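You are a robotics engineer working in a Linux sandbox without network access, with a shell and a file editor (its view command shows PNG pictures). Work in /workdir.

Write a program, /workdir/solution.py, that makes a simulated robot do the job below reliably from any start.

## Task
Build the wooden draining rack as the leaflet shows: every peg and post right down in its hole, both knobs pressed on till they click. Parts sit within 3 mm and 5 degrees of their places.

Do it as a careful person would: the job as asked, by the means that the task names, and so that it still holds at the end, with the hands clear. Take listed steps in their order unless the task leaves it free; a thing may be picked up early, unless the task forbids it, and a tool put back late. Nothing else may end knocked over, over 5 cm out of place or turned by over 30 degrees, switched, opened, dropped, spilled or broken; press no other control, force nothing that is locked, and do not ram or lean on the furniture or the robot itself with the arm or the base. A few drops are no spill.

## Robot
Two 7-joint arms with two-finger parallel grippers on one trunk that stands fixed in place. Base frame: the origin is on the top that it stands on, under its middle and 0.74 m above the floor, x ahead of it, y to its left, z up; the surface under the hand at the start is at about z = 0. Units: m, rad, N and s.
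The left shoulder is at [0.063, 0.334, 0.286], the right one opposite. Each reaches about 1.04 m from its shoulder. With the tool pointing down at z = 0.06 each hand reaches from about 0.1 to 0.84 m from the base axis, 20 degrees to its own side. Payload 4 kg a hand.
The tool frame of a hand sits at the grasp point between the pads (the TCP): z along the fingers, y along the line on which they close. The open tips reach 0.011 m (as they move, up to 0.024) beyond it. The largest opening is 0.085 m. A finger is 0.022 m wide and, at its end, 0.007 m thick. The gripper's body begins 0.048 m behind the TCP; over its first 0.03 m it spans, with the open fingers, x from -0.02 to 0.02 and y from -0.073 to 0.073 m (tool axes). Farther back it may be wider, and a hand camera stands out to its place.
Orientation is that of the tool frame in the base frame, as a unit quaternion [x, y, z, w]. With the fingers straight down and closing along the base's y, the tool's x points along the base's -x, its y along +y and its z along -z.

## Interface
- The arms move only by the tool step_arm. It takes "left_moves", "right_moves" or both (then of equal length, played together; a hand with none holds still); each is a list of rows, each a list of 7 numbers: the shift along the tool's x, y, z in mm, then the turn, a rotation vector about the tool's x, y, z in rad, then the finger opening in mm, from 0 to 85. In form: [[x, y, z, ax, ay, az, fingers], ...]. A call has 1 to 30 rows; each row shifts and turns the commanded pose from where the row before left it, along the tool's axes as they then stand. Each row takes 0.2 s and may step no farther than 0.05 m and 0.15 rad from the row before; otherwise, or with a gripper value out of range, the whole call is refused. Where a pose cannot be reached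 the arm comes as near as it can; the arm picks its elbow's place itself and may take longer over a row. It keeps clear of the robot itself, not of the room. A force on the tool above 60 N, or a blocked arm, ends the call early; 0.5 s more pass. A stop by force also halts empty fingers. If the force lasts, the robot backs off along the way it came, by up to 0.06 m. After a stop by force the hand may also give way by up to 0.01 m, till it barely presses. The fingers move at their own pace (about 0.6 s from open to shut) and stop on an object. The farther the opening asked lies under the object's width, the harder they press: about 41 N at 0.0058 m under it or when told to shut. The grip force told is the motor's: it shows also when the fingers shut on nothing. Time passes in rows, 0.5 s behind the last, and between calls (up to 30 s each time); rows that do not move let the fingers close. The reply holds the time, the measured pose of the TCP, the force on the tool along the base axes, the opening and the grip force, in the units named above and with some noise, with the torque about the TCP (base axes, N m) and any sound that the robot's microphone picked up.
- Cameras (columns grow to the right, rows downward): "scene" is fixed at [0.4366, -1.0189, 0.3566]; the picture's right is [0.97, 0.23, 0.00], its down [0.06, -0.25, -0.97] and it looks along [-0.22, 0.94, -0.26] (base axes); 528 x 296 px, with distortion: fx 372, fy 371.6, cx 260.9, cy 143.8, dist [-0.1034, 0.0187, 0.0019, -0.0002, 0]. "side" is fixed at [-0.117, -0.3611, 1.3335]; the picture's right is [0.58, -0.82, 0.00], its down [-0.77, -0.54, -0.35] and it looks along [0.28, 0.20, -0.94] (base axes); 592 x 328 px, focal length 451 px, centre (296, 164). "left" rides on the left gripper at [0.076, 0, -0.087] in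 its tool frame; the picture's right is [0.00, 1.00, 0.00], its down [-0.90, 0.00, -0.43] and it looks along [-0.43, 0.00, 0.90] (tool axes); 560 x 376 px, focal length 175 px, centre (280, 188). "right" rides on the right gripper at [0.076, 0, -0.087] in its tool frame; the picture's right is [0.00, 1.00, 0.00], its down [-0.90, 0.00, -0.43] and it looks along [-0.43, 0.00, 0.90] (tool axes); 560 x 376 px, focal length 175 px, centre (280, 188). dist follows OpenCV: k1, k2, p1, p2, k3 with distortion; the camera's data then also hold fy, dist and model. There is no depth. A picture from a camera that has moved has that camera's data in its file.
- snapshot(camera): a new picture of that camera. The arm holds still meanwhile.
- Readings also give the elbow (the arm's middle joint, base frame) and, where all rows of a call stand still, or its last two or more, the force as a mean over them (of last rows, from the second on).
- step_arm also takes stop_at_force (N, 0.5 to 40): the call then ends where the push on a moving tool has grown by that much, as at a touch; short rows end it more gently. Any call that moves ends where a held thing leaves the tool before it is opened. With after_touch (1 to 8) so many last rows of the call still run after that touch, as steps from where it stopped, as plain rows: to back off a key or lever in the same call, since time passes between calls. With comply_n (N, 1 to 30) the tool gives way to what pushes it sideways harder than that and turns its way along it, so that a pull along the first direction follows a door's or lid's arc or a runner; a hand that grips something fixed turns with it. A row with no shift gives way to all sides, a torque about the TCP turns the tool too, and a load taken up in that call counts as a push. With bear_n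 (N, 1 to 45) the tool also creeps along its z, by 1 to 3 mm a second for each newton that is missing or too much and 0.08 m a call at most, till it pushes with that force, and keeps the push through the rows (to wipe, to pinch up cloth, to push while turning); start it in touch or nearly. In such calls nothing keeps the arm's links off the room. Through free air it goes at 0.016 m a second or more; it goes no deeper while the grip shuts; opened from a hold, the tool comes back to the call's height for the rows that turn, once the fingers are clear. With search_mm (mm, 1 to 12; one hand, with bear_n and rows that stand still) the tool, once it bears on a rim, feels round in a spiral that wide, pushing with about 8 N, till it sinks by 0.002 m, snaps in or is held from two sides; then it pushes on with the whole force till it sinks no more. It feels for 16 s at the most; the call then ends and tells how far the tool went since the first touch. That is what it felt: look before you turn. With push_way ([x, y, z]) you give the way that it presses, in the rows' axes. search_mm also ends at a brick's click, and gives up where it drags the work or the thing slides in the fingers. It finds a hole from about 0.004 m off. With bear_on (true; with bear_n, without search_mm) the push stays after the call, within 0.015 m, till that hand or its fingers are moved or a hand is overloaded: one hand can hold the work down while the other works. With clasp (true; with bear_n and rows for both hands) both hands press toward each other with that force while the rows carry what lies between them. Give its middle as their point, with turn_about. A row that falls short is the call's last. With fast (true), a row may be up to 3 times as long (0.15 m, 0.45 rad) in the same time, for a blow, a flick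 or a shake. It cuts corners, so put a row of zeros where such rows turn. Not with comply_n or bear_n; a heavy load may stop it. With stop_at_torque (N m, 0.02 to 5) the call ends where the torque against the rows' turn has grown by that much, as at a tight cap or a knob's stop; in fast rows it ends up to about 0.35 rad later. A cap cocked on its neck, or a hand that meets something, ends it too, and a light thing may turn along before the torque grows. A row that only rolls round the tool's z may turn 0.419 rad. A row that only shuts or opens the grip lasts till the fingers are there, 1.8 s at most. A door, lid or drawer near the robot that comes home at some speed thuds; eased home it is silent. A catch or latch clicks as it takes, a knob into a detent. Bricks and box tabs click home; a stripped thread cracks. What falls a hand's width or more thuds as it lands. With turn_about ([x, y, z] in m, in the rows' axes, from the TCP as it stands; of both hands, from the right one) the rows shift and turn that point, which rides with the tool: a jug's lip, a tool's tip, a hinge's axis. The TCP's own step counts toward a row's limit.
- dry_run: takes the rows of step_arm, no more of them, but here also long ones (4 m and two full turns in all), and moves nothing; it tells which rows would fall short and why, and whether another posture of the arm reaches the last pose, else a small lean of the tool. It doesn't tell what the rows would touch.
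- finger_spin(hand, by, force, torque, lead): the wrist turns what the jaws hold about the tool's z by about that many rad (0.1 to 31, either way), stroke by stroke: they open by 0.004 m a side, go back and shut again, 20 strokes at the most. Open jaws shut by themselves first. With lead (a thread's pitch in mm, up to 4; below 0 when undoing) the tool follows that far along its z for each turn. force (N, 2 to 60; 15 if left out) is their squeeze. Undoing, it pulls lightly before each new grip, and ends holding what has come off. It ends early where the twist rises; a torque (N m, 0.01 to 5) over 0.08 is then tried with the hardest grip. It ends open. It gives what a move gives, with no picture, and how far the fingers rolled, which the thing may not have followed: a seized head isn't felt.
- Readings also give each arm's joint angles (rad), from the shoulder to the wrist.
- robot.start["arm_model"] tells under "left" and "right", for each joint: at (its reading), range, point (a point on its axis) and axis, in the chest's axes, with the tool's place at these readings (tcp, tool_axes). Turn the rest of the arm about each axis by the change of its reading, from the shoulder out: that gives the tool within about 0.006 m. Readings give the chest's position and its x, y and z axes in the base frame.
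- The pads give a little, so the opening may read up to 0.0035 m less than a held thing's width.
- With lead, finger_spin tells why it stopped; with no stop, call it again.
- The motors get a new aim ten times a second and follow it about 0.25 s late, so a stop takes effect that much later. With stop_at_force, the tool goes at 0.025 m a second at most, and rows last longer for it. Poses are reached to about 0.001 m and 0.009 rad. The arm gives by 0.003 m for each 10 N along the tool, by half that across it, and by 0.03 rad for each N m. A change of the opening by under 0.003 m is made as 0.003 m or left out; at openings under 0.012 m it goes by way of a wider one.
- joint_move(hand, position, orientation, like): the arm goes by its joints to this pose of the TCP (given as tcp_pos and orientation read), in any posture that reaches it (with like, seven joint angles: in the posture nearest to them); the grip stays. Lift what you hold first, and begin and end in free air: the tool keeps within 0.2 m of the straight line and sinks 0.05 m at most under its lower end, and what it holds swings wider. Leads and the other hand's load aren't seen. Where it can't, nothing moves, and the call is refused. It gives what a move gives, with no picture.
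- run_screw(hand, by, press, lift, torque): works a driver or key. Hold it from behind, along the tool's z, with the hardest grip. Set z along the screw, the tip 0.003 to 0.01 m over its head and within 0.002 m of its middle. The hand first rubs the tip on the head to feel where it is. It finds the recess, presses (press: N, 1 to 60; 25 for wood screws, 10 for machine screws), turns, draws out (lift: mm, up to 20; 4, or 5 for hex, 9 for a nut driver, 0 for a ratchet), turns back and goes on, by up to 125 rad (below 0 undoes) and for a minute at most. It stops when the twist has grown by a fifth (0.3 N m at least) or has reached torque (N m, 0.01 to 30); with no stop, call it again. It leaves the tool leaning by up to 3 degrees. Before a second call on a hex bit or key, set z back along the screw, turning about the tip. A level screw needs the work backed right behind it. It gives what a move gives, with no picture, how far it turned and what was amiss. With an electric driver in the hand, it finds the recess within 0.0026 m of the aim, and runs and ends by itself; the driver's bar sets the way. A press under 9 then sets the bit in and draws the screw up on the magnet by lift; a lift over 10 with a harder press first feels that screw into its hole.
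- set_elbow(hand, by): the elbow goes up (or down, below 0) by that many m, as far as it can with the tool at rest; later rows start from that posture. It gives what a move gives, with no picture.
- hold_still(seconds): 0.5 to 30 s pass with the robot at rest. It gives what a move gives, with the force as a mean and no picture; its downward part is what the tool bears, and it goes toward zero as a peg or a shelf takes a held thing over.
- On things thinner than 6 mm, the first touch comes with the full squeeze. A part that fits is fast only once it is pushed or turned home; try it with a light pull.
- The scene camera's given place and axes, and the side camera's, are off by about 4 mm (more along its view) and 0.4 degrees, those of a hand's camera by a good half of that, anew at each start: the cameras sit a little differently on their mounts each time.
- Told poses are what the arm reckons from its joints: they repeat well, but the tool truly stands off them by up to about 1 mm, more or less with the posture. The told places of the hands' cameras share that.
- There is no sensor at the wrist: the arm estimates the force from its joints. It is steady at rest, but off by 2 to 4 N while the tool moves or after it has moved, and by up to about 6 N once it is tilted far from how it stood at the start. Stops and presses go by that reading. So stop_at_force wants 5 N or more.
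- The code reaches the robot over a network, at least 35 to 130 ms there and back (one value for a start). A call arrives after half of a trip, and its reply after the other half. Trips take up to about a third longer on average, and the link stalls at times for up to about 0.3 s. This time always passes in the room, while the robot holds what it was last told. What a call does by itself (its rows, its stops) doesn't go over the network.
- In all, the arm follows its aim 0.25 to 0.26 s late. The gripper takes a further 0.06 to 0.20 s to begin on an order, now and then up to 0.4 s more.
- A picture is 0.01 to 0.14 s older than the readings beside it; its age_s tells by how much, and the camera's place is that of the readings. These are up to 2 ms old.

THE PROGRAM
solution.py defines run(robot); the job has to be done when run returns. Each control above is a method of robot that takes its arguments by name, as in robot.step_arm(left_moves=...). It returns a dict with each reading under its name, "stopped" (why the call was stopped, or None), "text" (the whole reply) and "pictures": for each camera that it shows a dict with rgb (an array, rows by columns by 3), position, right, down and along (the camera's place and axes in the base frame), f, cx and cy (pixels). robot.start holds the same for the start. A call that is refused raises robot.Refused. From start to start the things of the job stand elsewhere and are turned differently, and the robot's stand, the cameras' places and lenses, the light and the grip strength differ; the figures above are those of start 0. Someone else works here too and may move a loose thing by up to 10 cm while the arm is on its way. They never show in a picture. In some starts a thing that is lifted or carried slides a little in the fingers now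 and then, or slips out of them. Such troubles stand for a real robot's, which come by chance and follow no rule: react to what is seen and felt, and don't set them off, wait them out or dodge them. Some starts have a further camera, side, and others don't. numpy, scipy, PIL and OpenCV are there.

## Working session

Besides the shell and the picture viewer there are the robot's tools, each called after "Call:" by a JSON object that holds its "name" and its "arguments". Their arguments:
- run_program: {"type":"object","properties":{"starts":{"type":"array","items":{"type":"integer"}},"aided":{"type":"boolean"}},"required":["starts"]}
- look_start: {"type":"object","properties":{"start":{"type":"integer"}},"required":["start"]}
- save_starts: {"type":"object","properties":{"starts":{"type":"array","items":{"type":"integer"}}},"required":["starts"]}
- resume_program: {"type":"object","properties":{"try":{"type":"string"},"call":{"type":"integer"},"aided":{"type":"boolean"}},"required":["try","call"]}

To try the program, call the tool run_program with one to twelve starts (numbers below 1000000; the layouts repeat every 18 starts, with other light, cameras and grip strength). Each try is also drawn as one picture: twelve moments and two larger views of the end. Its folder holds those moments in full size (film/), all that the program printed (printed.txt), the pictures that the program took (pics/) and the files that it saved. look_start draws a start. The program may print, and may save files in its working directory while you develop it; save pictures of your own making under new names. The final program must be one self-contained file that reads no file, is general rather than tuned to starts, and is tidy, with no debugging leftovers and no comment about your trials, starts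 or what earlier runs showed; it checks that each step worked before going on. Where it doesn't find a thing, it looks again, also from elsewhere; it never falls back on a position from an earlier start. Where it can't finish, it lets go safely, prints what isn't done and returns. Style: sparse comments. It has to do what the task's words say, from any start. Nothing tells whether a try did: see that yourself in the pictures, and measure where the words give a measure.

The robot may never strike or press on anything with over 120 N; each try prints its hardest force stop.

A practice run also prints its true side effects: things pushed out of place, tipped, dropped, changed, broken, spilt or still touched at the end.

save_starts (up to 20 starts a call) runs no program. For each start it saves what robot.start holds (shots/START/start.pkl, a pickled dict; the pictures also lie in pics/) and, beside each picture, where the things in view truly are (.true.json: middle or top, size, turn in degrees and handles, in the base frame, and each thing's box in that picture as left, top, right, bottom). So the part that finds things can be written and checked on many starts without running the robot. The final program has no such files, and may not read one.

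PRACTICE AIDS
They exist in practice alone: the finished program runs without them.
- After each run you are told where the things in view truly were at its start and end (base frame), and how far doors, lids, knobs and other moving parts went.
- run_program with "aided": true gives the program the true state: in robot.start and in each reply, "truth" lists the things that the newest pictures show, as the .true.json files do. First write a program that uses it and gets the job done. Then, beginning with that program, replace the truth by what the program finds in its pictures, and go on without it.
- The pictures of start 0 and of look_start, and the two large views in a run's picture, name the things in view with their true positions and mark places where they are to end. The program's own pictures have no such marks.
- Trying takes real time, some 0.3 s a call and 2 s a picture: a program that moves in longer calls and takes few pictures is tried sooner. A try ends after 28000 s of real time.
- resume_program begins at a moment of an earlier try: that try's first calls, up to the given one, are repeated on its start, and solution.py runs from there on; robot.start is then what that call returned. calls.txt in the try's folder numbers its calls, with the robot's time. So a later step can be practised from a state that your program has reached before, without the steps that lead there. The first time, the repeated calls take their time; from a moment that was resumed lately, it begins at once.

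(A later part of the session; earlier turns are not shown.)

```bash
cd /workdir && cat src/f_tidy.py src/d_afallen.py
```

```text
# ---------------------------------------------------------------- putting right what has fallen

GRIP_POINTS = {BAR: [(u, 0, BAR.grip) for u in (0, -0.06, 0.06, -0.12, 0.12)],
               PEG: [(0, 0, z) for z in (PEG.grip, 0.048, 0.011, 0.09)],
               POST: [(0, 0, z) for z in (POST.grip, 0.048, 0.011, 0.13)],
               POT: [(0, 0, z) for z in (POT.grip, 0.048)], KNOB: [(0, 0, KNOB.grip)]}


def settings(kind, corners, up, slack=0.0):
    """How a part, given in the tool frame, can be set on the table: quarter turns from upright, tilt, TCP height."""
    turns = [(quarters, wrap(np.arctan2(-up[0], -up[2]) + quarters * np.pi / 2))
             for quarters in {BAR: (0,), PEG: (0, 2, 1, -1)}.get(kind, (0, 1, -1))]
    for quarters, tilt in [(1, 0.0)] if kind is KNOB and abs(up[1]) > 0.3 else turns:
        height = -(corners @ frame(0.0, tilt)[2]).min()
        if -1.1 - slack < tilt < 0.85 + slack and height + 0.02 * slack > gripper_depth(kind.width, tilt):
            yield quarters, tilt, height


def bother(part, pose):
    """What it costs to stand the part up again from this grasp."""
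    axes = frame(*pose[3:])
    corners, cloud = ((part.at(p) - pose[:3]) @ axes for p in (part.kind.corners, part.kind.cloud))
    if (cloud[:, 2] < np.where(abs(cloud[:, 0]) < 0.026, -0.044, -0.075)).any():
        return np.inf
    up = part.axes[:, 2] @ axes
    relays = [quarters % 2 for quarters, _, _ in settings(part.kind, corners, up)]
    return 9 * min(relays, default=np.inf) + 3 * abs(up[1])


def way_out(nooks, sky, pose, opening, cargo):
    """A pose open to the sky that a straight, clear move from this one leads to, or None."""
    axes, back = frame(0.0, pose[4]), -pointing(pose[3], pose[4])
    hand = nooks.hand(opening, pose[4])
    for way in (UP, back, lift(back, 0.05)):
        for distance in np.arange(0.012, 0.17, 0.012):
            out = pose + [*(distance * way / norm(way)), 0, 0]
            points = spread(np.vstack([hand, cargo @ axes.T]) if distance > 0.02 else hand, out[None])
            if nooks.overlap(points, 0.002)[0] > 0:
                break
            if distance > 0.02 and sky.overlap(points, 0.004)[0] < 0:
                return out


class Tidier(Mover):
    def grip(self, arm, part, opening):
        """Shuts the fingers on the part, which they draw into their middle."""
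        arm.grip(0.0)
        if abs(arm.gap - part.kind.width + 0.001) > 0.003:
            arm.grip(opening)
            raise Trouble('the %s is not between the fingers' % part.kind.name, part)
        for stand in (self.bench.base, self.bench.holder):
            stand.riders = [p for p in stand.riders if p is not part]
        part.origin = part.origin - arm.axes[:, 1] * (arm.axes[:, 1] @ (part.middle - arm.tcp))
        arm.carry(part)

    def holds(self, part):
        """Clear grasps of a part that lies anyhow, after which it can be set down; the best come first."""
        kind, options = part.kind, []
        any_side = kind is KNOB or part.lean < 0.05 and kind is not BAR
        psi = np.arctan2(-part.axes[0, 1], part.axes[1, 1]) + np.arange(0, 24, 1 if any_side else 12) * np.pi / 12
        pinch = kind.pinch if kind in (KNOB, POT, BAR) else 0.016
        for rank, point in enumerate(part.at(GRIP_POINTS[kind])):
            level = self.bench.level(point)
            nooks = self.bench.nooks(part, level)
            for arm, opening, tilt in itertools.product(self.arms, (kind.opening, kind.width + 0.008),
                                                        np.arange(-1.05, 0.61, 0.15)):
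                rise = max(level + 0.001 + gripper_depth(kind.width, tilt) - pinch * np.cos(tilt) - point[2], 0)
                if rise > 0.008:
                    continue
                extra = 0.3 * rank + abs(tilt) + 200 * (kind.opening - opening) + (arm is not self.active)
                options += [(cost + extra + bother(part, pose), arm, opening, pose, nooks) for cost, pose in
                            self.stances(arm, nooks, opening, pinch * UP, tilt, point + rise * UP, psi, 4) if cost < 30]
        return sorted((o for o in options if o[0] < np.inf), key=lambda o: o[0])

    def take(self, part):
        """Picks up a part that lies anyhow, and returns the arm, or None if no hand gets at it."""
        sky, refusals = self.bench.relief(part), 0
        for _, arm, opening, pose, nooks in self.holds(part)[:80]:
            out = way_out(nooks, sky, pose, opening, (part.at(part.kind.probes) - pose[:3]) @ frame(*pose[3:]))
            if out is None or refusals > 12:
                continue
            note('take', part.kind.name, _, arm.name, opening, pose, out)
            path = self.way(arm, out, opening, [pose])
            refusals += path is None
            if path is not None:
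                self.fly(arm, path, opening)
                if arm.shift(pose[:3] - arm.tcp, 0.01, stop_at_force=8) and norm(arm.tcp - pose[:3]) > 0.004:
                    arm.shift(out[:3] - arm.tcp)
                    raise Trouble('the hand met something on its way to the %s' % part.kind.name, part)
                self.grip(arm, part, opening)
                arm.shift(0.002 * UP)
                arm.shift(out[:3] + 0.002 * UP - arm.tcp, 0.01, stop_at_force=20)
                return arm

    def set_down(self, arm):
        """Sets the held part on a free spot: upright if its grip allows, else laid so that it can be stood up next."""
        part, relief, options = arm.load, self.bench.relief(arm.load), []
        kind, corners = part.kind, part.kind.corners @ arm.hold[1].T + arm.hold[0]
        middle = arm.hold[1] @ kind.middle + arm.hold[0]
        for (quarters, tilt, height), (room, xy) in itertools.product(settings(kind, corners, arm.hold[1][:, 2], 0.06),
                                                                      self.bench.free_spots(part)):
            target, headings = lift(xy, height + middle @ frame(0.0, tilt)[2]), [(0.0, None)]
            if quarters % 2:
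                nexts = self.stances(arm, relief, kind.opening, 0.016 * UP, -0.9, target + 0.005 * UP, count=4)
                away = np.pi - np.arctan2(*(frame(0.0, tilt) @ arm.hold[1][:, 2])[1::-1])
                headings = [(42, None)] + [(12 + cost, [pose[3] + away]) for cost, pose in nexts]
            for extra, psi in headings:
                found = self.stances(arm, relief, kind.loose, middle, tilt, target, psi, 2, arm.cargo())
                options += [(cost + extra - 60 * room, pose) for cost, pose in found if cost < 30]
        for _, pose in sorted(options, key=lambda o: o[0])[:20]:
            note('set', kind.name, _, pose)
            path = self.way(arm, raised(pose, 0.015), then=[pose])
            if path is not None:
                self.fly(arm, path)
                return self.let_go(arm)
        raise Trouble('there is no place to set the %s down' % kind.name)

    def let_go(self, arm):
        """Lowers the held part till something bears it, and lets go."""
        part = arm.load
        arm.shift(-(part.at(part.kind.corners)[:, 2].min() + 0.006) * UP, 0.002, stop_at_force=6)
        arm.carry(None)
        arm.grip(part.kind.loose)
        arm.shift(max(part.top + 0.04 - arm.tcp[2], 0.02) * UP, 0.015)

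    def shoves(self, part, level, nooks):
        """Pushes that bring the part into the open, as start and stroke of the fingertips; the best come first."""
        spine, cloud, room = part.at(part.kind.probes), part.at(part.kind.cloud), self.bench.room(part, level)
        yaw = np.arctan2(*(spine[-1] - spine[0])[1::-1])
        on_edge, options = part.kind is BAR and part.lean > 1, []
        height = level + (0.018 if on_edge else np.clip(part.middle[2] - level - 0.003, 0.002, 0.012))
        for way in lift(heading(yaw + np.pi / 12 * np.array([6, 18] if on_edge else range(24))), 0.0):
            across = np.cross(UP, way)
            behind = ((cloud - part.middle) @ way)[abs((cloud - part.middle) @ across) < 0.015].min() - 0.019
            for stroke in (0.03,) if on_edge else (0.03, 0.06, 0.1, 0.15):
                swept = np.vstack([spine + s * way for s in np.arange(0.012, stroke + 0.01, 0.006)])
                if nooks.overlap(swept, 0.002) > 0:
                    break
                gain = min(room[FINE.index(spine + stroke * way)].max(), 0.05) - 0.1 * stroke - 1e-5 * len(options)
                for aside in (0.0, -0.006, 0.006):
                    start = lift(part.middle + behind * way + aside * across, height)
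                    options.append((gain, start, (stroke + 0.01) * way))
        return [o[1:] for o in sorted(options, key=lambda o: -o[0])]

    def shove(self, part):
        level = self.bench.level(part.middle)
        nooks, sky = self.bench.nooks(part, level), self.bench.relief(part)
        for start, stroke in self.shoves(part, level, nooks):
            psi, options = np.arctan2(stroke[1], stroke[0]) + np.arange(8) * np.pi / 4, []
            for arm, tilt in itertools.product(self.arms, np.arange(-0.9, 0.61, 0.15)):
                tip = finger_reach(0.0) * UP
                point = start + (gripper_depth(0.0, tilt) - tip[2] * np.cos(tilt)) * UP
                options += [(cost + 2 * abs(tilt) + (arm is not self.active), arm, pose)
                            for cost, pose in self.stances(arm, nooks, 0.0, tip, tilt, point, psi, 4) if cost < 30]
            for _, arm, pose in sorted(options, key=lambda o: o[0]):
                lane = pose + np.linspace(0, 1, 12)[:, None] * np.r_[stroke, 0, 0]
                if nooks.overlap(spread(nooks.hand(0.0, pose[4]), lane), 0.002).max() > 0:
                    continue
                out = way_out(nooks, sky, pose, 0.0, NOTHING)
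                path = None if out is None else self.way(arm, out, then=[pose, lane[-1]])
                if path is not None:
                    note('shove', part.kind.name, _, arm.name, pose, stroke)
                    self.fly(arm, path, 0.0)
                    arm.shift(pose[:3] - arm.tcp, 0.01, stop_at_force=8)
                    if norm(arm.tcp - pose[:3]) < 0.004:
                        arm.shift(stroke, 0.01, stop_at_force=10)
                        part.origin = part.origin + lift(arm.tcp - pose[:3], 0.0)
                        arm.shift(pose[:3] + 0.002 * UP - arm.tcp, 0.01, stop_at_force=12)
                    arm.shift(out[:3] - arm.tcp, 0.01, stop_at_force=12)
                    return
        raise Lost('no hand gets at the %s' % part.kind.name)

    def tidy(self, part):
        """One step toward having the part stand free on the table. Returns the part that it moved."""
        bench = self.bench
        spine = part.at(part.kind.probes)
        near = {p: norm(spine[:, :2] - p.origin[:2]).min() - part.kind.width / 2 for p in bench.rods
                if p.kind is PEG and p is not part and p.lean < 0.05}
        blockers = sorted([p for p in near if near[p] < 0.05], key=near.get)
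        if any(p in bench.base.riders for p in blockers):
            blockers = [p for p in bench.base.riders if p.kind is PEG][-1:]
        for thing in [part] + blockers:
            arm = self.take(thing)
            if arm:
                self.set_down(arm)
                return thing
        self.shove(part)
        return part


# ---------------------------------------------------------------- finding what has fallen

def local_mean(image, weight, sigma):
    return cv2.GaussianBlur(image * (weight + 1e-4), (0, 0), sigma) / cv2.GaussianBlur(weight + 1e-4, (0, 0), sigma)


def unlike_table(view, free):
    """Where the picture is more olive than the table about it, whose grain and shadows are not: the rods' wood is."""
    bare = ndimage.binary_erosion(view.table * free > 0.5)
    olive = np.zeros_like(free)
    for _ in range(2):
        yellow, red = (x - local_mean(x, np.float32(bare & (olive < 0.03)), 12) for x in (view.yellow, view.red))
        olive = yellow + 0.54 * abs(yellow) - 1.76 * red
    noise = max(np.percentile(abs(olive[bare]), 60), 0.012) if bare.any() else 1.0
    odd = step(olive / noise, 2.1, 4.5) * step(view.red, -0.16, -0.11)
    return cv2.morphologyEx(odd, cv2.MORPH_OPEN, np.ones((3, 3)))


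class Clues:
    """What a view says for or against a fallen part, pixel by pixel: for its faces, and for its dark openings."""

    def __init__(self, view, kind, base, holder, known):
        self.view, free = view, view.without(known).free
        dark = np.zeros_like(free)
        if kind is BAR:
            solid = (view.wood - 0.5) * ~view.silhouette(base.solids(), 2)
            dark = step(local_mean(view.light, view.wood, 8) - view.light, 0.2, 0.7) - 0.4
        elif kind in (KNOB, POT):
            mirroring = step(-view.red, 0.08, 0.22) * step(view.yellow, -0.26, -0.18) * step(-view.light, 0.1, 0.3)
            teal = np.maximum(view.teal, mirroring * (kind is POT))
            solid = np.maximum(teal - 0.5, -0.5 * step(view.light, -1.9, -1.3))
            dark = step(-view.light, 0.6, 1.1) - 0.5
        else:
            tan = step(view.yellow, -0.25, -0.15) * step(view.yellow - view.red + 0.1 * view.light, -0.13, -0.07)
            stands = view.silhouette(base.solids() + holder.solids())
            inside, outside = (ndimage.binary_erosion(m, iterations=2, border_value=1) for m in (stands, ~stands))
            solid = (tan - 0.5) * inside + (tan * unlike_table(view, outside * free) - 0.35) * outside
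        self.layers = np.float32(np.stack([solid, dark], -1) * free[..., None])
        self.layers[0] = 0
        self.sums = self.layers.cumsum(1) - self.layers / 2

    def within(self, points):
        """Each layer's total over the outline of these points."""
        hull = cv2.convexHull(np.float32(self.view.project(points)))[:, 0]
        hull = np.vstack([hull, hull[:1]])
        length = np.r_[0, np.cumsum(norm(hull[1:] - hull[:-1]))]
        u, v = (np.float32(np.interp(np.linspace(0, length[-1], 241), length, c)) for c in hull.T)
        sums = cv2.remap(self.sums, u[None, 1::2], v[None, 1::2], cv2.INTER_LINEAR, borderMode=cv2.BORDER_REPLICATE)
        return (v[2::2] - v[:-2:2]) @ sums[0]

    def pixel(self, point):
        """The area that a pixel covers at this point."""
        offset = point - self.view.pos
        return max(offset @ self.view.axes[:, 2], 0) ** 3 / norm(offset) / self.view.f ** 2

    def support(self, kind, origin, axes):
        """How much the view speaks for the part lying so."""
        total = sum(self.within(s @ axes.T + origin)[0] for s in kind.solids)
        for mouth in kind.mouths:
            ring = mouth @ axes.T + origin
            if (self.view.pos - ring[0]) @ axes[:, 2] * (mouth[0, 2] - kind.height / 2) > 0:
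                total += 2 * self.within(ring)[1]
        return total


def attitudes(kind):
    """The ways in which a part may lie, as yaw, lean and roll, and whether it rests so by itself."""
    pace = min(0.018 / kind.length, 0.5)
    limit = {BAR: 0.6, PEG: np.pi / 2, KNOB: 0}.get(kind, np.pi)
    leans = [(a, False) for a in np.arange(pace, limit, pace)] + [(a, True) for a in kind.rests]
    for (lean, rests), roll in itertools.product(leans, (0, np.pi / 2) if kind is BAR else (0,)):
        count = int(2 * np.pi / pace * (1 if kind is BAR else np.sin(lean))) + 1
        for yaw in np.arange(count) * 2 * np.pi / count:
            yield np.array([yaw, lean, roll]), rests


def guesses(clues, kind, ground, props, area):
    """Likely poses, from dropping the part onto the ground in every attitude wherever the views show something.

    It can lean only where a prop is near.
    """
    cells, heights = COARSE.xy[area], np.arange(0.002, 0.2, 0.004)
    volume = np.zeros((*COARSE.shape, len(heights)), np.float32)
    points = lift(cells[:, None] + 0 * heights[:, None], heights)
    for c in clues:
        uv = np.float32(c.view.project(points))
        volume[area] += np.concatenate([cv2.remap(c.layers, part, None, cv2.INTER_LINEAR)[..., 0]
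                                        for part in np.array_split(uv, 4)]) / len(clues)
    peaks = volume.max(-1)
    hot = peaks >= max(np.sort(peaks, None)[-400], 0.1)
    cells = COARSE.xy[area & (cv2.dilate(np.uint8(hot), COARSE.disc(0.012)) > 0)]
    found = []
    for angles, rests in attitudes(kind) if len(cells) else ():
        axes = attitude(*angles)
        probes, outer = ((p - kind.middle) @ axes.T for p in (kind.probes, kind.corners))
        ij = COARSE.index(cells[:, None] + probes[:, :2])
        sunk = probes[:, 2].min() - outer[:, 2].min()
        z = (ground[ij] - probes[:, 2]).max(1) + sunk
        values = volume[(*ij, np.clip((z[:, None] + probes[:, 2]) / 0.004, 0, len(heights) - 1).astype(int))]
        score = values.mean(1) + 0.03 * rests
        score[~(rests | (props[ij] > z[:, None] + probes[:, 2]).any(1))] = -1
        for _ in range(2):
            k = score.argmax()
            found.append((score[k], np.r_[cells[k], z[k], angles], rests))
            score[norm(cells - cells[k]) < 0.04] = -1
    best = []
    for score, pose, rests in sorted(found, key=lambda f: -f[0]):
        if score < 0 or len(best) == 20:
            break
        marks = (kind.probes[[0, -1]] - kind.middle) @ attitude(*pose[3:]).T + pose[:3]
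        if (sum(norm(p[:3] - pose[:3]) < 0.05 for p, _, _ in best) < 9
                and all(norm(marks - m).max() > 0.012 or (r, p[5]) != (rests, pose[5]) for p, r, m in best)):
            best.append((pose, rests, marks))
    return [b[:2] for b in best]


def backing(clues, kind, pose):
    """How much the views speak for the pose, as a share of the part's size."""
    axes = attitude(*pose[3:])
    areas = [c.pixel(pose[:3]) * c.support(kind, pose[:3] - axes @ kind.middle, axes) for c in clues]
    return sum(areas) / (kind.width * kind.length * max(len(areas), 1))


def closest(clues, point, count):
    return sorted(clues, key=lambda c: norm(c.view.pos - point) - c.view.sees(point))[:count]


def polish(clues, kind, pose, rests):
    """The pose near this one that the views speak for most, and how much they do."""
    swing, clues = 0.008 / kind.length, closest(clues, pose[:3], 6)
    steps = np.diag([0.003, 0.003, 0.003, swing, swing, 0])[[0, 1, 3] if rests else [0, 1, 2, 3, 4]]

    def doubt(x):
        trial = pose + x @ steps
        sunk = max(-trial[2] - ((kind.corners - kind.middle) @ attitude(*trial[3:])[2]).min() - 0.001, 0)
        return 10 * sunk - backing(clues, kind, trial)
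    simplex = np.vstack([np.zeros(len(steps)), np.eye(len(steps))])
    best = minimize(doubt, simplex[0], method='Nelder-Mead',
                    options=dict(initial_simplex=simplex, xatol=0.05, fatol=0.001, maxfev=160))
    return -(1 + 0.08 * rests) * best.fun, pose + best.x @ steps


def orient_knob(views, pose):
    """The pose with the attitude that best explains the knob's outline and the dark spot of its bore."""
    angles = [(yaw, lean, 0) for lean in KNOB.rests for yaw in np.arange(36 if lean % np.pi else 1) * np.pi / 18]
    axes = np.array([attitude(*a) for a in angles])
    corners, bore = ((points - KNOB.middle) @ axes.transpose(0, 2, 1) + pose[:3]
                     for points in (KNOB.corners, lathe((0.0015, 0), (0.0035, 0))))
    ways = heading(np.arange(48) * np.pi / 24)
    rows, cost = lift(ways, 1.0), np.zeros(len(angles))
    for view in views:
        centre, line = view.project(pose[:3]), pose[:3] - view.pos
        extent = ((view.project(corners) - centre) @ ways.T).max(1)
        radii = np.where(ways @ ways.T > 0.3, extent[:, None] / np.maximum(ways @ ways.T, 0.3), np.inf).min(-1)
        rim = centre + radii.mean(0)[:, None] * ways
        found, rise = view.rises(np.exp(view.red), rim, ways, 0.35 * radii.mean() + 1)
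        weight = step(rise / max(np.median(rise), 1e-3), 0.3, 0.6) * view.pick(view.free, found, 0)
        if weight.sum() > 30:
            off = (norm(found - centre) - radii).T
            fit = np.linalg.lstsq(rows * weight[:, None], off * weight[:, None], rcond=None)[0]
            cost += weight @ np.log1p(((off - rows @ fit) / (0.2 + 0.02 * radii.mean())) ** 2)
            body = np.median(view.pick(view.light, centre + 0.65 * (found - centre)))
            dark = step(body - view.pick(view.light, view.project(bore) + fit[:2].T[:, None]), 0.3, 0.9).mean(1)
            cost -= 50 * np.sqrt(np.maximum(axes[:, :, 2] @ line / norm(line), 0)) * (dark - 0.35)
    return np.r_[pose[:3], angles[cost.argmin()]]


def settle(kind, pose):
    """The pose in its plainest form, at rest if it nearly is."""
    pose, up = pose.copy(), attitude(*pose[3:])[:, 2]
    if kind is not BAR:
        up *= -1 if kind is PEG and up[2] < 0 else 1
        pose[3:5] = np.arctan2(up[1], up[0]), np.arctan2(norm(up[:2]), up[2])
    pose[4] = next((lean for lean in kind.rests if abs(pose[4] - lean) < 0.007 / kind.length), pose[4])
    lowest = pose[2] + ((kind.corners - kind.middle) @ attitude(*pose[3:])[2]).min()
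    pose[2] -= lowest * (lowest < 0.005)
    return pose
```

```bash
cd /workdir && cat src/g_job.py
```

```text
# ---------------------------------------------------------------- the job

TILTS = {PEG: (0.15, 0.3, 0.0, 0.45, -0.15, 0.6), POST: (0.0, 0.15, 0.3, -0.15, 0.45),
         KNOB: (0.0, 0.15, -0.15, 0.3, -0.3, 0.45, -0.45, 0.6, -0.6, 0.7, -0.7),
         POT: (0.0, 0.15, -0.15, 0.3, -0.3, 0.45, 0.6), BAR: (-0.3, -0.45)}
TAMPS = {KNOB: (38, 45), POT: (12,)}
POKES = [(0, 0)] * 2 + [r * heading(a + 580 * r) for r in (0.0018, 0.0036) for a in (0, 2.1, 4.2)]


def foot_in_hand(kind, tilt, along):
    """Where a part's foot lies in the tool frame when it is held upright, this far along from its middle."""
    low = (finger_reach(kind.width) - kind.pinch) * np.cos(tilt) + 0.011 * abs(np.sin(tilt))
    return kind.pinch * UP - np.array([along, 0, max(kind.grip, low + 0.003)]) @ frame(0.0, tilt)


def over_rim(foot):
    return lift(foot, max(foot[2], BASE[2]) + HOVER)


@dataclasses.dataclass
class Grasp:
    cost: float
    arm: Arm
    opening: float
    pick: np.ndarray
    put: np.ndarray


class Job(Tidier):
    def __init__(self, robot):
        super().__init__(robot)
        knob_level = RAIL_LEVEL + RAIL[2]
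        self.steps = ([(POST, self.plug, lift(hole, HOLE_FLOOR)) for hole in POST_HOLES]
                      + [(BAR, self.fit_rail, lift(np.mean(POST_HOLES, 0), RAIL_LEVEL))]
                      + [(KNOB, self.fit_knob, lift(hole, knob_level)) for hole in POST_HOLES]
                      + [(PEG, self.plug, lift(hole, HOLE_FLOOR)) for hole in PEG_HOLES]
                      + [(POT, self.plug, lift(POT_HOLE, HOLE_FLOOR))])
        self.doubted, self.bound, self.proud = [], None, None

    # ---- picking up

    def grasps(self, part, seat):
        """Ways to bring the part's foot to the seat."""
        kind, relief, options = part.kind, self.bench.relief(part), []
        for arm, (rank, tilt), along in itertools.product(self.arms, enumerate(TILTS[kind]),
                                                          (0.012, 0.045) if kind is BAR else (0.0,)):
            offset = foot_in_hand(kind, tilt, along)
            puts = self.stances(arm, relief, kind.loose, offset, tilt, seat, self.headings(part, self.bench.base),
                                mark=over_rim(seat))
            for opening in (kind.opening, kind.width + 0.008):
                picks = self.stances(arm, relief, opening, offset, tilt, part.origin, self.headings(part, part),
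                                     mark=over_rim(part.origin))
                extra = 0.35 * rank + 0.7 * (arm is not self.active) + 60 * along + 300 * (kind.opening - opening)
                options += [Grasp(a + b + extra, arm, opening, pick, put)
                            for a, pick in picks for b, put in puts if a < 30]
        return options

    def headings(self, part, stand):
        return stand.pose[2] + np.array([0, np.pi]) if part.kind is BAR else None

    def hover(self, part, pose):
        return raised(pose, part.top + 0.047 - pose[2])

    def approach(self, part, seat):
        """A grasp with which an arm can take the part to the seat, and the path to above the part."""
        options, relief = self.grasps(part, seat), self.bench.relief(part)
        for _ in range(min(len(options), 30)):
            options.sort(key=lambda o: o.cost)
            grasp = options.pop(0)
            arm, pick, put = grasp.arm, grasp.pick, grasp.put
            note('plan', part.kind.name, grasp.cost, arm.name, grasp.opening, pick, put)
            path = self.way(arm, self.hover(part, pick), grasp.opening, [pick])
            if path is not None:
                cargo = (part.at(part.kind.cloud) - pick[:3]) @ frame(*pick[3:])
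                for onward in relief.routes(arm, pick, raised(put, 0.04), part.kind.width, cargo)[:3]:
                    if arm.can(dense([*path, pick, *onward, put])):
                        return grasp, path
            for other in options:
                unlike = norm(other.pick - pick if path is None else other.put - put)
                other.cost += 3 * (other.arm is arm and unlike < 0.35)
        return None, None

    def pick(self, part, seat):
        """Picks up an upright part so that it can go to the seat, and tells whether a hand could."""
        grasp, path = self.approach(part, seat)
        if grasp is None:
            return False
        arm, pick, before = grasp.arm, grasp.pick, part.pose
        stand = self.bench.holder if part in self.bench.holder.riders else None if part in self.bench.rods else part
        self.fly(arm, path, grasp.opening, stand)
        if stand:
            self.sight(arm, stand)
        swing = wrap(part.pose[2] - before[2])
        pick = np.r_[part.origin[:2] + turn(pick[:2] - before[:2], swing), pick[2], pick[3] + swing, pick[4]]
        arm.follow([np.r_[pick[:2], arm.tcp[2], pick[3:]]])
        if arm.shift(pick[:3] - arm.tcp, stop_at_force=8):
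            raise Trouble('the hand met something on its way to the %s' % part.kind.name, stand or part, part)
        self.grip(arm, part, grasp.opening)
        arm.shift(0.025 * UP, 0.01)
        return True

    # ---- putting in

    def deliver(self, arm, spot, height):
        """Carries the held part upright to a height over a spot given in the base's frame."""
        part, base = arm.load, self.bench.base
        offset, up = arm.hold[0], arm.hold[1][:, 2]
        for _, put in self.stances(arm, self.bench.relief(part), part.kind.loose, offset, np.arctan2(-up[0], -up[2]),
                                   base.at(spot), self.headings(part, base), 5, mark=over_rim(base.at(spot))):
            path = self.way(arm, raised(put, height - spot[2]), then=[put])
            if path is not None:
                return self.fly(arm, path, watch=base)
        raise Trouble('the %s cannot be brought to its place' % part.kind.name, part)

    def nudge(self, arm, target):
        """Brings the foot of the held part to the target, and tells whether it met something on the way."""
        for _ in range(5):
            miss = target - arm.load.origin
            if norm(miss[:2]) < 0.0005 and abs(miss[2]) < 0.002:
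                break
            if arm.shift(miss * (1, 1, abs(miss[2]) > 0.002), stop_at_force=8):
                return True
        return False

    def gauge(self, arm, view, *reaches):
        """Corrects where the held part's foot is; a long part is taken to have swung about the pinch."""
        part = arm.load
        view = view.close_up() if part.kind is KNOB else self.bench.past_riders(view, part)
        for reach in reaches:
            move, agree = trace(view, part, reach, high=0.025)
            note('   gauge', move * 1000, agree)
            if agree > 0.5:
                if part.kind is not KNOB:
                    swing = np.cross(UP, -move) @ arm.axes[:, 1] / (arm.tcp - part.origin)[2]
                    part.axes = Rotation.from_rotvec(swing * arm.axes[:, 1]).as_matrix() @ part.axes
                part.origin = part.origin + move
                arm.carry(part)
                return

    def lower(self, arm, depth, force, pace=0.004):
        """Lowers the held part's foot to the depth, and tells whether it met something before."""
        return arm.shift((depth - arm.load.origin[2]) * UP, pace, stop_at_force=force)

    def touched(self, arm, level):
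        """The held part's foot has met a face at this level, which shows how low it hangs."""
        arm.load.origin = lift(arm.load.origin, level - 0.0005)
        arm.carry(arm.load)

    def is_home(self, part, excess):
        if part.kind is KNOB:
            return excess > -0.008 and self.heard[-1:] == ['snap']
        return abs(excess) < 0.003

    def release(self, arm, spot):
        """Lets go of the part at its spot on the base, and notes if it may not be right down."""
        part, base = arm.load, self.bench.base
        note('RESULT', part.kind.name, (part.origin - base.at(spot)) * 1000)
        self.proud, excess = part, part.origin[2] - spot[2]
        arm.carry(None)
        part.origin, part.axes = base.at(spot), base.axes
        base.riders.append(part)
        arm.grip(part.kind.loose)
        arm.shift((self.hover(part, arm.pose) - arm.pose)[:3])
        if self.is_home(part, excess):
            self.proud = None
        view = self.sight(arm, base)
        if not self.bench.shows([view], part) or part.kind is BAR and self.bench.rail_askew(view):
            raise Trouble('the %s has not stayed in its place' % part.kind.name, part)

    def tamp(self, part, force):
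        """Presses on a fitted part's top with shut fingers, and tells how much too high that stands."""
        relief, tip = self.bench.relief(part), finger_reach(0.0) * UP
        top = np.array([0, -0.026 * (part.kind is POT), part.kind.height])
        options = [(cost + 20 * abs(tilt) + (arm is not self.active), arm, pose)
                   for arm, tilt in itertools.product(self.arms, (0.0, 0.15, -0.15, 0.3))
                   for cost, pose in self.stances(arm, relief, 0.0, tip, tilt, part.at(top))]
        for _, arm, pose in sorted(options, key=lambda o: o[0]):
            path = self.way(arm, raised(pose, 0.03), then=[pose])
            if path is not None:
                break
        else:
            raise Trouble('no hand can press on the %s' % part.kind.name)
        self.fly(arm, path, 0.0, self.bench.base)
        self.sight(arm, self.bench.base)
        arm.shift(part.at(top) + 0.01 * UP - arm.tcp - arm.axes @ tip, stop_at_force=8)
        if arm.shift((part.top - 0.01 - (arm.tcp + arm.axes @ tip)[2]) * UP, 0.003, stop_at_force=8):
            arm.press(force, 6)
        excess = (arm.tcp + arm.axes @ tip)[2] - part.top
        note('RESULT tamp', part.kind.name, excess * 1000, self.heard)
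        arm.shift(0.03 * UP)
        return excess

    def drive_home(self, part):
        home = any(self.is_home(part, self.tamp(part, force)) for force in TAMPS.get(part.kind, (25,)))
        self.proud = None
        if not home:
            self.bench.base.riders.remove(part)
            raise Trouble('the %s is not right down' % part.kind.name, part)

    def enter(self, arm, spot, offset, insist):
        """One try at getting the held part's foot into its hole. It pushes on where the foot is in the chamfer."""
        part, base, rim = arm.load, self.bench.base, BASE[2]
        self.gauge(arm, self.sight(arm, base), 0.006)
        if self.nudge(arm, base.at(lift(spot, rim + HOVER))):
            self.touched(arm, rim)
            self.nudge(arm, lift(part.origin, rim + HOVER))
        self.gauge(arm, arm.look(), 0.006, 0.015)
        if part.lean > 0.04:
            return False
        self.nudge(arm, base.at(lift(spot[:2] + offset, rim + 0.004)))
        if self.lower(arm, rim - 0.006, 7, 0.002) and part.origin[2] > rim - 0.0009 and not insist:
            self.touched(arm, rim)
        elif self.lower(arm, spot[2] - 0.006, 14) and part.origin[2] > rim - 0.007:
            arm.press(14, search_mm=2)
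        note('   lowered', offset, (part.origin - base.at(spot)) * 1000)
        return part.origin[2] < rim - 0.007

    def plug(self, arm, spot):
        part = arm.load
        self.deliver(arm, spot, BASE[2] + SIGHT)
        for count, offset in enumerate(POKES):
            if self.enter(arm, spot, offset, count == 1):
                break
            arm.shift((BASE[2] + SIGHT - part.origin[2]) * UP, 0.015)
            if part.lean > 0.04:
                self.deliver(arm, spot, BASE[2] + SIGHT)
        else:
            raise Trouble('the %s does not go into its hole' % part.kind.name, part)
        arm.press(20)
        self.release(arm, spot)

    def fit_rail(self, arm, spot):
        rail, base = arm.load, self.bench.base
        top = HOLE_FLOOR + POST.height
        over = lift(spot, top + 0.025)
        self.deliver(arm, spot, over[2])
        self.nudge(arm, base.at(over + (0, 0.04, 0)))
        view = self.sight(arm, base)
        pose, agree = Shape(RAIL, RAIL_BORES, 0.6, rail.origin[2]).fit(view, rail.pose, 0.005, 0.024)
        note('   rail', (pose - rail.pose) * 1000, agree)
        if agree > 0.4:
            rail.put(pose)
            arm.carry(rail)
        for _ in range(3):
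            swing = wrap(2 * (base.pose[2] - rail.pose[2])) / 2
            if abs(swing) > 0.0015:
                arm.follow([arm.pose + [0, 0, 0, swing, 0]])
        self.nudge(arm, base.at(over))
        self.nudge(arm, base.at(lift(spot, top + HOVER)))
        self.lower(arm, spot[2] - 0.012, 12)
        note('   lowered', 0, (rail.origin - base.at(spot)) * 1000)
        if rail.origin[2] > spot[2] + 0.008:
            arm.press(12, search_mm=4)
        if abs(rail.origin[2] - spot[2]) > 0.008:
            arm.shift((over[2] - rail.origin[2]) * UP, 0.01)
            raise Trouble('the rail does not go onto the posts', rail)
        arm.press(15)
        self.release(arm, spot)

    def fit_knob(self, arm, spot):
        knob, top = arm.load, HOLE_FLOOR + POST.height
        self.deliver(arm, spot, top + 0.018)
        self.heard.clear()
        for _ in range(3):
            self.gauge(arm, self.sight(arm, self.bench.base), 0.005, 0.012)
            self.nudge(arm, self.bench.base.at(lift(spot, top + 0.003)))
            if not self.lower(arm, spot[2] - 0.012, 10):
                arm.shift(0.04 * UP, 0.015)
                raise Trouble('the post is not under the knob', self.bench.base, knob)
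            note('   lowered', 0, (knob.origin - self.bench.base.at(spot)) * 1000)
            if knob.origin[2] > top - 0.004:
                arm.press(12, search_mm=3)
            if knob.origin[2] < top - 0.004:
                break
            arm.shift((top + 0.018 - knob.origin[2]) * UP)
        else:
            raise Trouble('the knob does not go onto its post', knob)
        arm.press(30, 6)
        if self.heard[-1:] == ['pop']:
            arm.shift(0.035 * UP, 0.015)
            raise Trouble('the knob has sprung off its post', knob)
        self.release(arm, spot)

    # ---- the order of work

    def to_do(self):
        base = self.bench.base
        return [s for s in self.steps if not any(norm(p.origin - base.at(s[2])) < 0.005 for p in base.riders)]

    def clear_up_doubt(self, part):
        """Looks for the part afresh; one that is in a hand is set down first."""
        bench = self.bench
        for arm in self.arms:
            if arm.load is part:
                self.set_down(arm)
        stand = next((s for s in (bench.base, bench.holder) if part in s.riders), None)
        before = part.origin, part.axes
        seats = [bench.base.at(spot) for kind, _, spot in self.to_do()[:1] if kind is part.kind]
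        self.seek(part, self.doubted, seats + [part.origin] * bool(stand))
        if stand and norm(part.origin - before[0]) < 0.004 and part.lean < 0.05:
            part.origin, part.axes = before
        elif stand:
            stand.riders.remove(part)
        bench.confirmed.append(part)

    def survey(self):
        """Checks from above where the loose parts are."""
        views = sum(self.overlook(OUTLOOKS[0]).values(), [])
        self.doubted += self.bench.find_all(views, self.held() + self.bench.astray()) + self.bench.astray()
        self.doubted = [p for p in self.doubted if p not in self.held()]

    def advance(self, kind, method, spot):
        """Fits the next part, or does one thing toward that."""
        bench = self.bench
        spare = [p for p in bench.others(*bench.base.riders) if p.kind is kind]
        part = (self.held() + bench.astray() + sorted(spare, key=lambda p: p in bench.holder.riders))[0]
        if part in self.held() and (part.kind is not kind or part is not self.bound):
            self.doubted.append(part)
        elif part in self.held() or part.kind is kind and part.lean < 0.05 and self.pick(part, bench.base.at(spot)):
            self.bound = part
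            method(next(arm for arm in self.arms if arm.load), spot)
            bench.confirmed = []
        else:
            self.bound = None
            self.doubted.append(self.tidy(part))

    def inspect(self):
        bench = self.bench
        views = self.peer(bench.base.origin, 0.08, 0.27)
        bench.stayed(views, bench.base)
        self.doubted += [p for p in bench.base.riders if p not in bench.confirmed and not bench.shows(views, p)]
        return not self.doubted

    def build(self):
        self.prepare()
        setbacks, shaken, fewest = 0, False, len(self.steps)
        for _ in range(80):
            try:
                if shaken:
                    self.survey()
                    self.inspect()
                    shaken = False
                while self.doubted:
                    self.clear_up_doubt(self.doubted[0])
                    self.doubted = [p for p in self.doubted if p is not self.doubted[0]]
                if self.proud in self.bench.base.riders:
                    self.drive_home(self.proud)
                elif self.to_do():
                    self.advance(*self.to_do()[0])
                elif self.inspect():
                    return
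            except Trouble as trouble:
                print('Looking again:', trouble)
                note('TROUBLE', trouble)
                setbacks += 1
                if setbacks > 9:
                    break
                self.doubted += trouble.parts
                shaken = not any(p in self.held() for p in trouble.parts) or setbacks % 2 == 0
            if len(self.to_do()) < fewest:
                setbacks, fewest = 0, len(self.to_do())
        raise Lost('too much went wrong')

    def withdraw(self):
        for arm in self.arms:
            if arm.load:
                with contextlib.suppress(Trouble):
                    self.set_down(arm)
            if arm.load:
                self.let_go(arm)
        if self.active:
            self.park(self.active)


def run(robot):
    job = Job(robot)
    try:
        job.build()
    except Exception as reason:
        left = [kind.name for kind, _, _ in job.to_do()]
        print('Not done (%s). Still to do: %s.' % (reason, ', '.join(left + ['the last check'])))
    with contextlib.suppress(Trouble, robot.Refused):
        job.withdraw()
```

```bash
cd /workdir && cat src/d_bench.py
```

```text
# ---------------------------------------------------------------- knowing where things are

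LOOKS = {BOARD: ('wood', [0.028]), BAR: ('wood', [0.012]), BLOCK: ('slate', [0.02]),
         KNOB: ('teal', [0.013]), POT: ('teal', [0.015, 0.08])}


def pixel_move(view, point, shift):
    """The level move of a point that shifts it so in the picture."""
    return view.back(view.project(point) + shift, point[2]) - point


def trace(view, part, reach, low=-1.0, high=1.0):
    """How far a round part's outline between two of its heights lies from where it is thought to be."""
    uv, normal, points = (np.vstack(x) for x in zip(*[outline(view, s) for s in part.solids()]))
    height = (points - part.origin) @ part.axes[:, 2]
    keep = (height >= low) & (height <= high)
    if keep.sum() < 6:
        return np.zeros(3), 0.0
    if part.kind is KNOB or (part.kind is POT and high > 0.05):
        image, contrast = -view.red, 0.1
    else:
        image = view.jade if part.kind is POT else view.gold
        inside = np.percentile(view.pick(image, uv[keep] - 3 * normal[keep]), 70)
        contrast = 0.15 * max(inside, 0.1)
    middle = points[keep].mean(0)
    pixels = max(reach * view.f / norm(middle - view.pos), 2.0)
    shift, agree = match(view, image, uv[keep], normal[keep], pixels, contrast)
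    return pixel_move(view, middle, shift), agree


class Bench:
    """The parts, and the heights of whatever else stands on the table."""

    def __init__(self, arms):
        self.base, self.holder, self.rail, self.pot = Part(BOARD), Part(BLOCK), Part(BAR), Part(POT)
        self.knobs = [Part(KNOB), Part(KNOB)]
        self.rods = [Part(POST, (*uv, SOCKET_FLOOR)) for uv in SOCKETS[:2]]
        self.rods += [Part(PEG, (*uv, SOCKET_FLOOR)) for uv in SOCKETS[2:]]
        self.holder.riders = list(self.rods)
        self.parts = [self.base, self.holder, self.rail, self.pot, *self.knobs, *self.rods]
        for part in (self.holder, self.pot):
            part.put((-1.0, 0.0, 0.0))
        self.trunk = [Part(MAST)] + [Part(COLUMN, lift(arm.shoulder, 0.0)) for arm in arms]
        self.clutter = np.full(FINE.shape, 0.28, np.float32)
        self.table, self.wall = np.zeros(COARSE.shape, bool), np.inf
        self.confirmed, self.first_views = [], []

    def others(self, *skip):
        return [p for p in self.parts if p not in skip]

    def heights(self, *skip):
        """The heights of all but these parts: as they are likely to be, and at worst."""
        known = FINE.paint([s for p in self.trunk + self.others(*skip) for s in p.solids()])
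        known[FINE.xy[..., 0] >= self.wall] = 1.0
        inward = cv2.distanceTransform(np.uint8(self.clutter > 0), cv2.DIST_L2, 5) * FINE.cell
        return np.maximum(known, np.minimum(self.clutter, 0.02 + 1.7 * inward)), np.maximum(known, self.clutter)

    def relief(self, *skip):
        return Relief(*self.heights(*skip))

    def nooks(self, part, level):
        """The relief for work close above a level, and under the rail."""
        roof = self.rail if self.rail in self.base.riders else None
        return Relief(*(h * (h > level + 0.001) for h in self.heights(part, roof)), roof)

    def room(self, part, level):
        """For each place, how far it is from the table's edge and from anything higher than the level."""
        free = (self.heights(part)[1] <= level + 0.001) & self.table[FINE_IN_COARSE]
        return cv2.distanceTransform(np.uint8(free), cv2.DIST_L2, 5) * FINE.cell

    def free_spots(self, part):
        room = np.minimum(self.room(part, 0.0), 0.09) - 0.03 * norm(FINE.xy - part.middle[:2])
        room[(FINE.xy[..., 0] < 0.12) | (FINE.xy[..., 0] > self.wall - 0.17) | (abs(FINE.xy[..., 1]) > 0.55)] = -1
        spots = []
        while len(spots) < 30 and room.max() > 0.025:
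            spots.append((room.max(), FINE.xy[np.unravel_index(room.argmax(), room.shape)]))
            room[norm(FINE.xy - spots[-1][1]) < 0.06] = -1
        return spots

    def ground(self, holes=True):
        """The heights of the faces that a part may fall on."""
        heights = COARSE.paint(self.base.solids() + self.holder.solids())
        for stand, bores, floor in ((self.base, BORES, HOLE_FLOOR), (self.holder, SOCKET_BORES, SOCKET_FLOOR)) * holes:
            for u, v, r in bores:
                heights[norm(COARSE.xy - place(stand.pose, (u, v))) < r] = floor
        return heights

    def level(self, point):
        height = float(self.ground(False)[COARSE.index(point)])
        return height * (height < point[2])

    def astray(self):
        """The loose parts that don't stand upright on the table."""
        return [p for p in self.others(*self.base.riders, *self.holder.riders) if p.lean > 0.05 or p.origin[2] > 0.004]

    def clear_view(self, view, part):
        """The view without the things that may hide the part."""
        return view.without([p for p in self.others(part) if p.top > min(part.top, 0.04) + 1e-6])

    def past_riders(self, view, part):
        """The view without the fitted parts that may hide a part on or over the base."""
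        near = norm((view.pos - part.origin)[:2])
        return view.without([p for p in self.base.riders if p.kind is BAR or norm((view.pos - p.origin)[:2]) < near])

    def refit(self, view, part, reach):
        """A standing part's pose as the view shows it, and the share of its edges that agree."""
        view = self.clear_view(view, part)
        if part.kind not in SHAPES:
            move, agree = trace(view, part, 1.5 * reach)
            return part.pose + move, agree
        pose, agree = SHAPES[part.kind].fit(view, part.pose, 0, 0)
        if agree < 0.85:
            wider = SHAPES[part.kind].fit(view, part.pose, reach, 6 * reach)
            pose, agree = wider if wider[1] > max(agree + 0.1, 0.6) else (pose, agree)
        return pose, agree

    def locate(self, views, part, reach):
        """The same, from the two best of the nearest views."""
        fits = [self.refit(v, part, reach) for v in self.nearest(views, lift(part.origin, part.top))[:4]]
        poses, agree = zip(*sorted(fits + [(part.pose, 0.0)], key=lambda fit: -fit[1])[:2])
        return np.average(poses, 0, np.array(agree) ** 4 + 1e-9), np.mean(agree)

    def sight(self, view, part):
        """Corrects a standing part's place from one view, and tells whether it is there as far as that shows."""
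        (pose, agree), exposure = self.refit(view, part, 0.006), self.exposure(view, part)
        note('   sight', part.kind.name, (pose - part.pose) * 1000, agree)
        # The base seldom moves, and the edge of its shadow can pass for its own.
        leap = norm(place(pose, POST_HOLES) - place(part.pose, POST_HOLES)).max() * (part is self.base)
        if min(agree, exposure) > 0.5 + 0.3 * step(leap, 0.002, 0.006):
            part.put(pose)
        return agree >= (0.15 if part in self.confirmed else 0.4) * exposure

    def exposure(self, view, part):
        """From 0 for a flat part that is out of sight to 1 for one with plenty of edges in view."""
        if part.kind not in SHAPES:
            return 1.0
        shape = SHAPES[part.kind]
        seen = self.clear_view(view, part).sees(shape.points(view, part.pose)[0])
        return step(np.average(seen, weights=shape.weight), 0.02, 0.22)

    def nearest(self, views, point):
        return sorted(views, key=lambda v: norm(v.pos - point) - v.sees(point))

    def area(self, part):
        return self.table & (norm(COARSE.xy - part.origin[:2]) < part.range)

    def stayed(self, views, part):
        """Tells whether the part is still where it was, and if so corrects its place."""
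        if part.range > 0.2:
            return False
        pose, agree = self.locate(views, part, 0.005)
        note('   stayed', part.kind.name, (pose - part.pose) * 1000, agree)
        if agree > 0.65:
            part.put(pose)
        return agree > 0.65

    def find(self, views, part, known):
        """Searches for a standing part by its colour and edges, and tells whether it found it."""
        kind, views = part.kind, [v.without(known, 3) for v in views]
        layer, heights = LOOKS[kind]
        image = np.min([COARSE.mosaic(views, layer, z) for z in heights], 0) * self.table
        if kind not in SHAPES:
            # The leaflet shows such things too, but without bare table round them.
            disc = np.float32(COARSE.disc(0.02 + kind.width))
            image *= step(cv2.filter2D(COARSE.mosaic(views, 'table', 0.0), -1, disc / disc.sum()), 0.1, 0.35)
        size = np.ptp(kind.solids[0], axis=0) if kind in SHAPES else (kind.width,)
        former, best = part.pose, (0.0, part.pose)
        for score, pose in COARSE.spots(image, size, 3, self.area(part)):
            pose[2] = former[2] + wrap(2 * (pose[2] - former[2])) / 2
            for flip in [0, np.pi][:(score > 0.15) * (1 + (kind is BOARD))]:
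                part.put(pose + [0, 0, flip])
                if kind in SHAPES:
                    part.put(SHAPES[kind].search(self.nearest(views, part.origin)[:3], part.pose, 0.018, 0.07))
                else:
                    part.put(self.locate(views, part, 0.27 * kind.width)[0])
                if kind is BLOCK:
                    self.face_holder(views)
                fitted, agree = self.locate(views, part, 0.005)
                note('   find', kind.name, score, fitted, agree)
                if agree + score > best[0] and agree > 0.45:
                    best = (agree + score, fitted)
        part.put(best[1])
        return best[0] > 0.8

    def remember(self, views):
        """Keeps these views without the parts, so that nothing else in them is later taken for one."""
        self.first_views = [v.without(self.parts, 4) for v in views]

    def hunt(self, views, kind, known, centre, reach, seats):
        """The places where a part of this kind may lie anyhow, or sit at one of the seats, as scores and poses."""
        clues = [Clues(v, kind, self.base, self.holder, known + self.trunk) for v in views]
        taken = np.maximum(cv2.erode(self.clutter, FINE.disc(0.02)), FINE.paint([p.solids()[0] for p in self.trunk]))
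        area = self.table & (taken[COARSE_IN_FINE] == 0) & (norm(COARSE.xy - centre[:2]) < reach)
        props = self.relief(*self.others(self.base, self.holder, *known)).maps[0.014][COARSE_IN_FINE]
        starts = guesses(clues, kind, self.ground(), props, area)
        starts += [(np.r_[seat + kind.middle, self.base.pose[2], 0, 0], True) for seat in seats
                   if norm((seat - centre)[:2]) < reach]
        before = [Clues(v, kind, self.base, self.holder, self.trunk) for v in self.first_views]
        fits = [(score - 1.5 * max(backing(closest(before, pose[:3], 3), kind, pose), 0), pose)
                for score, pose in (polish(clues, kind, *start) for start in starts)]
        leads = []
        for score, pose in sorted(fits, key=lambda lead: -lead[0]):
            if all(norm(pose[:3] - other[:3]) > 0.04 for _, other in leads):
                leads.append((score, settle(kind, pose)))
        note('   hunt', kind.name, len(views), [(f[0], f[1][:3], f[1][3:5]) for f in leads[:3]])
        return leads

    def shows(self, views, part):
        """Tells whether the views bear out the part's pose, or at least don't speak against it."""
        higher = [p for p in self.others(part) if p.top > part.middle[2] + 0.002]
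        clues = [Clues(v, part.kind, self.base, self.holder, higher) for v in views]
        support = [c.support(part.kind, part.origin, part.axes) * c.pixel(part.middle) for c in clues]
        note('   shows', part.kind.name, np.array(support) / (part.kind.width * part.kind.length))
        return (np.mean(support) > -0.045 * part.kind.width * part.kind.length or part in self.rods
                and any(trace(self.past_riders(v, part), part, 0.002, low=0.022)[1] > 0.5 for v in views))

    def rail_askew(self, view):
        """Tells whether the view shows an end of the fitted rail beside its post."""
        shape, seat = Shape(RAIL, RAIL_BORES, 0.6, RAIL_LEVEL), self.rail.pose
        pose, agree = max((shape.fit(view, seat, reach, 6 * reach) for reach in (0.003, 0.015)), key=lambda fit: fit[1])
        aside = turn(place(pose, np.array(RAIL_BORES)[:, :2]) - seat[:2], -seat[2])[:, 1]
        note('   askew', aside * 1000, agree)
        return agree > 0.5 and abs(aside).max() > 0.009

    def face_holder(self, views):
        """Turns the holder so that the posts are at the end where tall edges show."""
        scores, posts = [], [p for p in self.holder.riders if p.kind is POST]
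        for _ in range(2):
            self.holder.put(self.holder.pose + [0, 0, np.pi])
            total = 0.0
            for view, post in itertools.product(views, posts):
                uv, normal, points = outline(view, post.solids()[0])
                keep = (points[:, 2] > 0.11) & view.sees(points)
                image = np.log(view.grey + 10)
                rises = [view.rises(s * image, uv[keep], normal[keep], 2.0)[1] for s in (-1, 1)]
                total += step(np.maximum(*rises), 0.02, 0.08).sum() - 0.4 * keep.sum()
            scores.append(total)
        note('   face', scores)
        if scores[0] > scores[1]:
            self.holder.put(self.holder.pose + [0, 0, np.pi])

    def find_table(self, views):
        bare = cv2.morphologyEx(np.uint8(COARSE.mosaic(views, 'table', 0.0) > 0.5), cv2.MORPH_OPEN, COARSE.disc(0.008))
        labels, _ = ndimage.label(bare)
        sizes = np.bincount(labels.flat) * (np.arange(labels.max() + 1) > 0)
        cells = np.argwhere(sizes[labels] > 0.2 * sizes.max())[:, ::-1].astype(np.int32)
        self.table = cv2.fillConvexPoly(np.zeros_like(bare), cv2.convexHull(cells), 1) > 0
        self.wall = COARSE.xy[self.table][:, 0].max()

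    def find_all(self, views, skip):
        """Finds the parts that stand on the table, and returns those that it misses."""
        if not self.table.any():
            self.find_table(views)
        loose = [p for p in (self.base, self.holder, self.rail, self.pot, *self.knobs)
                 if p not in self.base.riders + skip]
        self.confirmed = [p for p in loose if self.stayed(views, p)]
        known, missed = self.confirmed + self.base.riders * (self.base in self.confirmed), []
        for part in loose:
            if part in known:
                continue
            if self.find(views, part, known):
                known += [part, *part.riders]
                part.range = 0.16
            else:
                missed.append(part)
        return missed

    def map_clutter(self, views):
        """Whatever hides the table and is no part counts as high as no view sees the table through it."""
        def bare(xy, z):
            points = lift(xy, z)
            seen = np.array([v.sees(points) for v in views])
            return (seen & np.array([v.sample(v.table, points) > 0.6 for v in views])).sum(0), seen.sum(0)
        parts = cv2.dilate(COARSE.paint([s for p in self.parts for s in p.solids()]), COARSE.disc(0.012)) > 0
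        free, seen = bare(COARSE.xy, 0.0)
        covered = (free <= 0.25 * seen) & ~parts & (COARSE.xy[..., 0] > 0.12)
        covered = cv2.morphologyEx(np.uint8(covered), cv2.MORPH_OPEN, COARSE.disc(0.012)) > 0
        heights = np.zeros(COARSE.shape, np.float32)
        for z in np.arange(0.04, 0.29, 0.02):
            heights[covered] = z
            free, seen = bare(COARSE.xy[covered], z)
            covered[covered] = free <= (seen > 3)
        heights = np.where(heights > 0, cv2.morphologyEx(heights, cv2.MORPH_CLOSE, COARSE.disc(0.024)), 0)
        self.clutter = heights[FINE_IN_COARSE]
```

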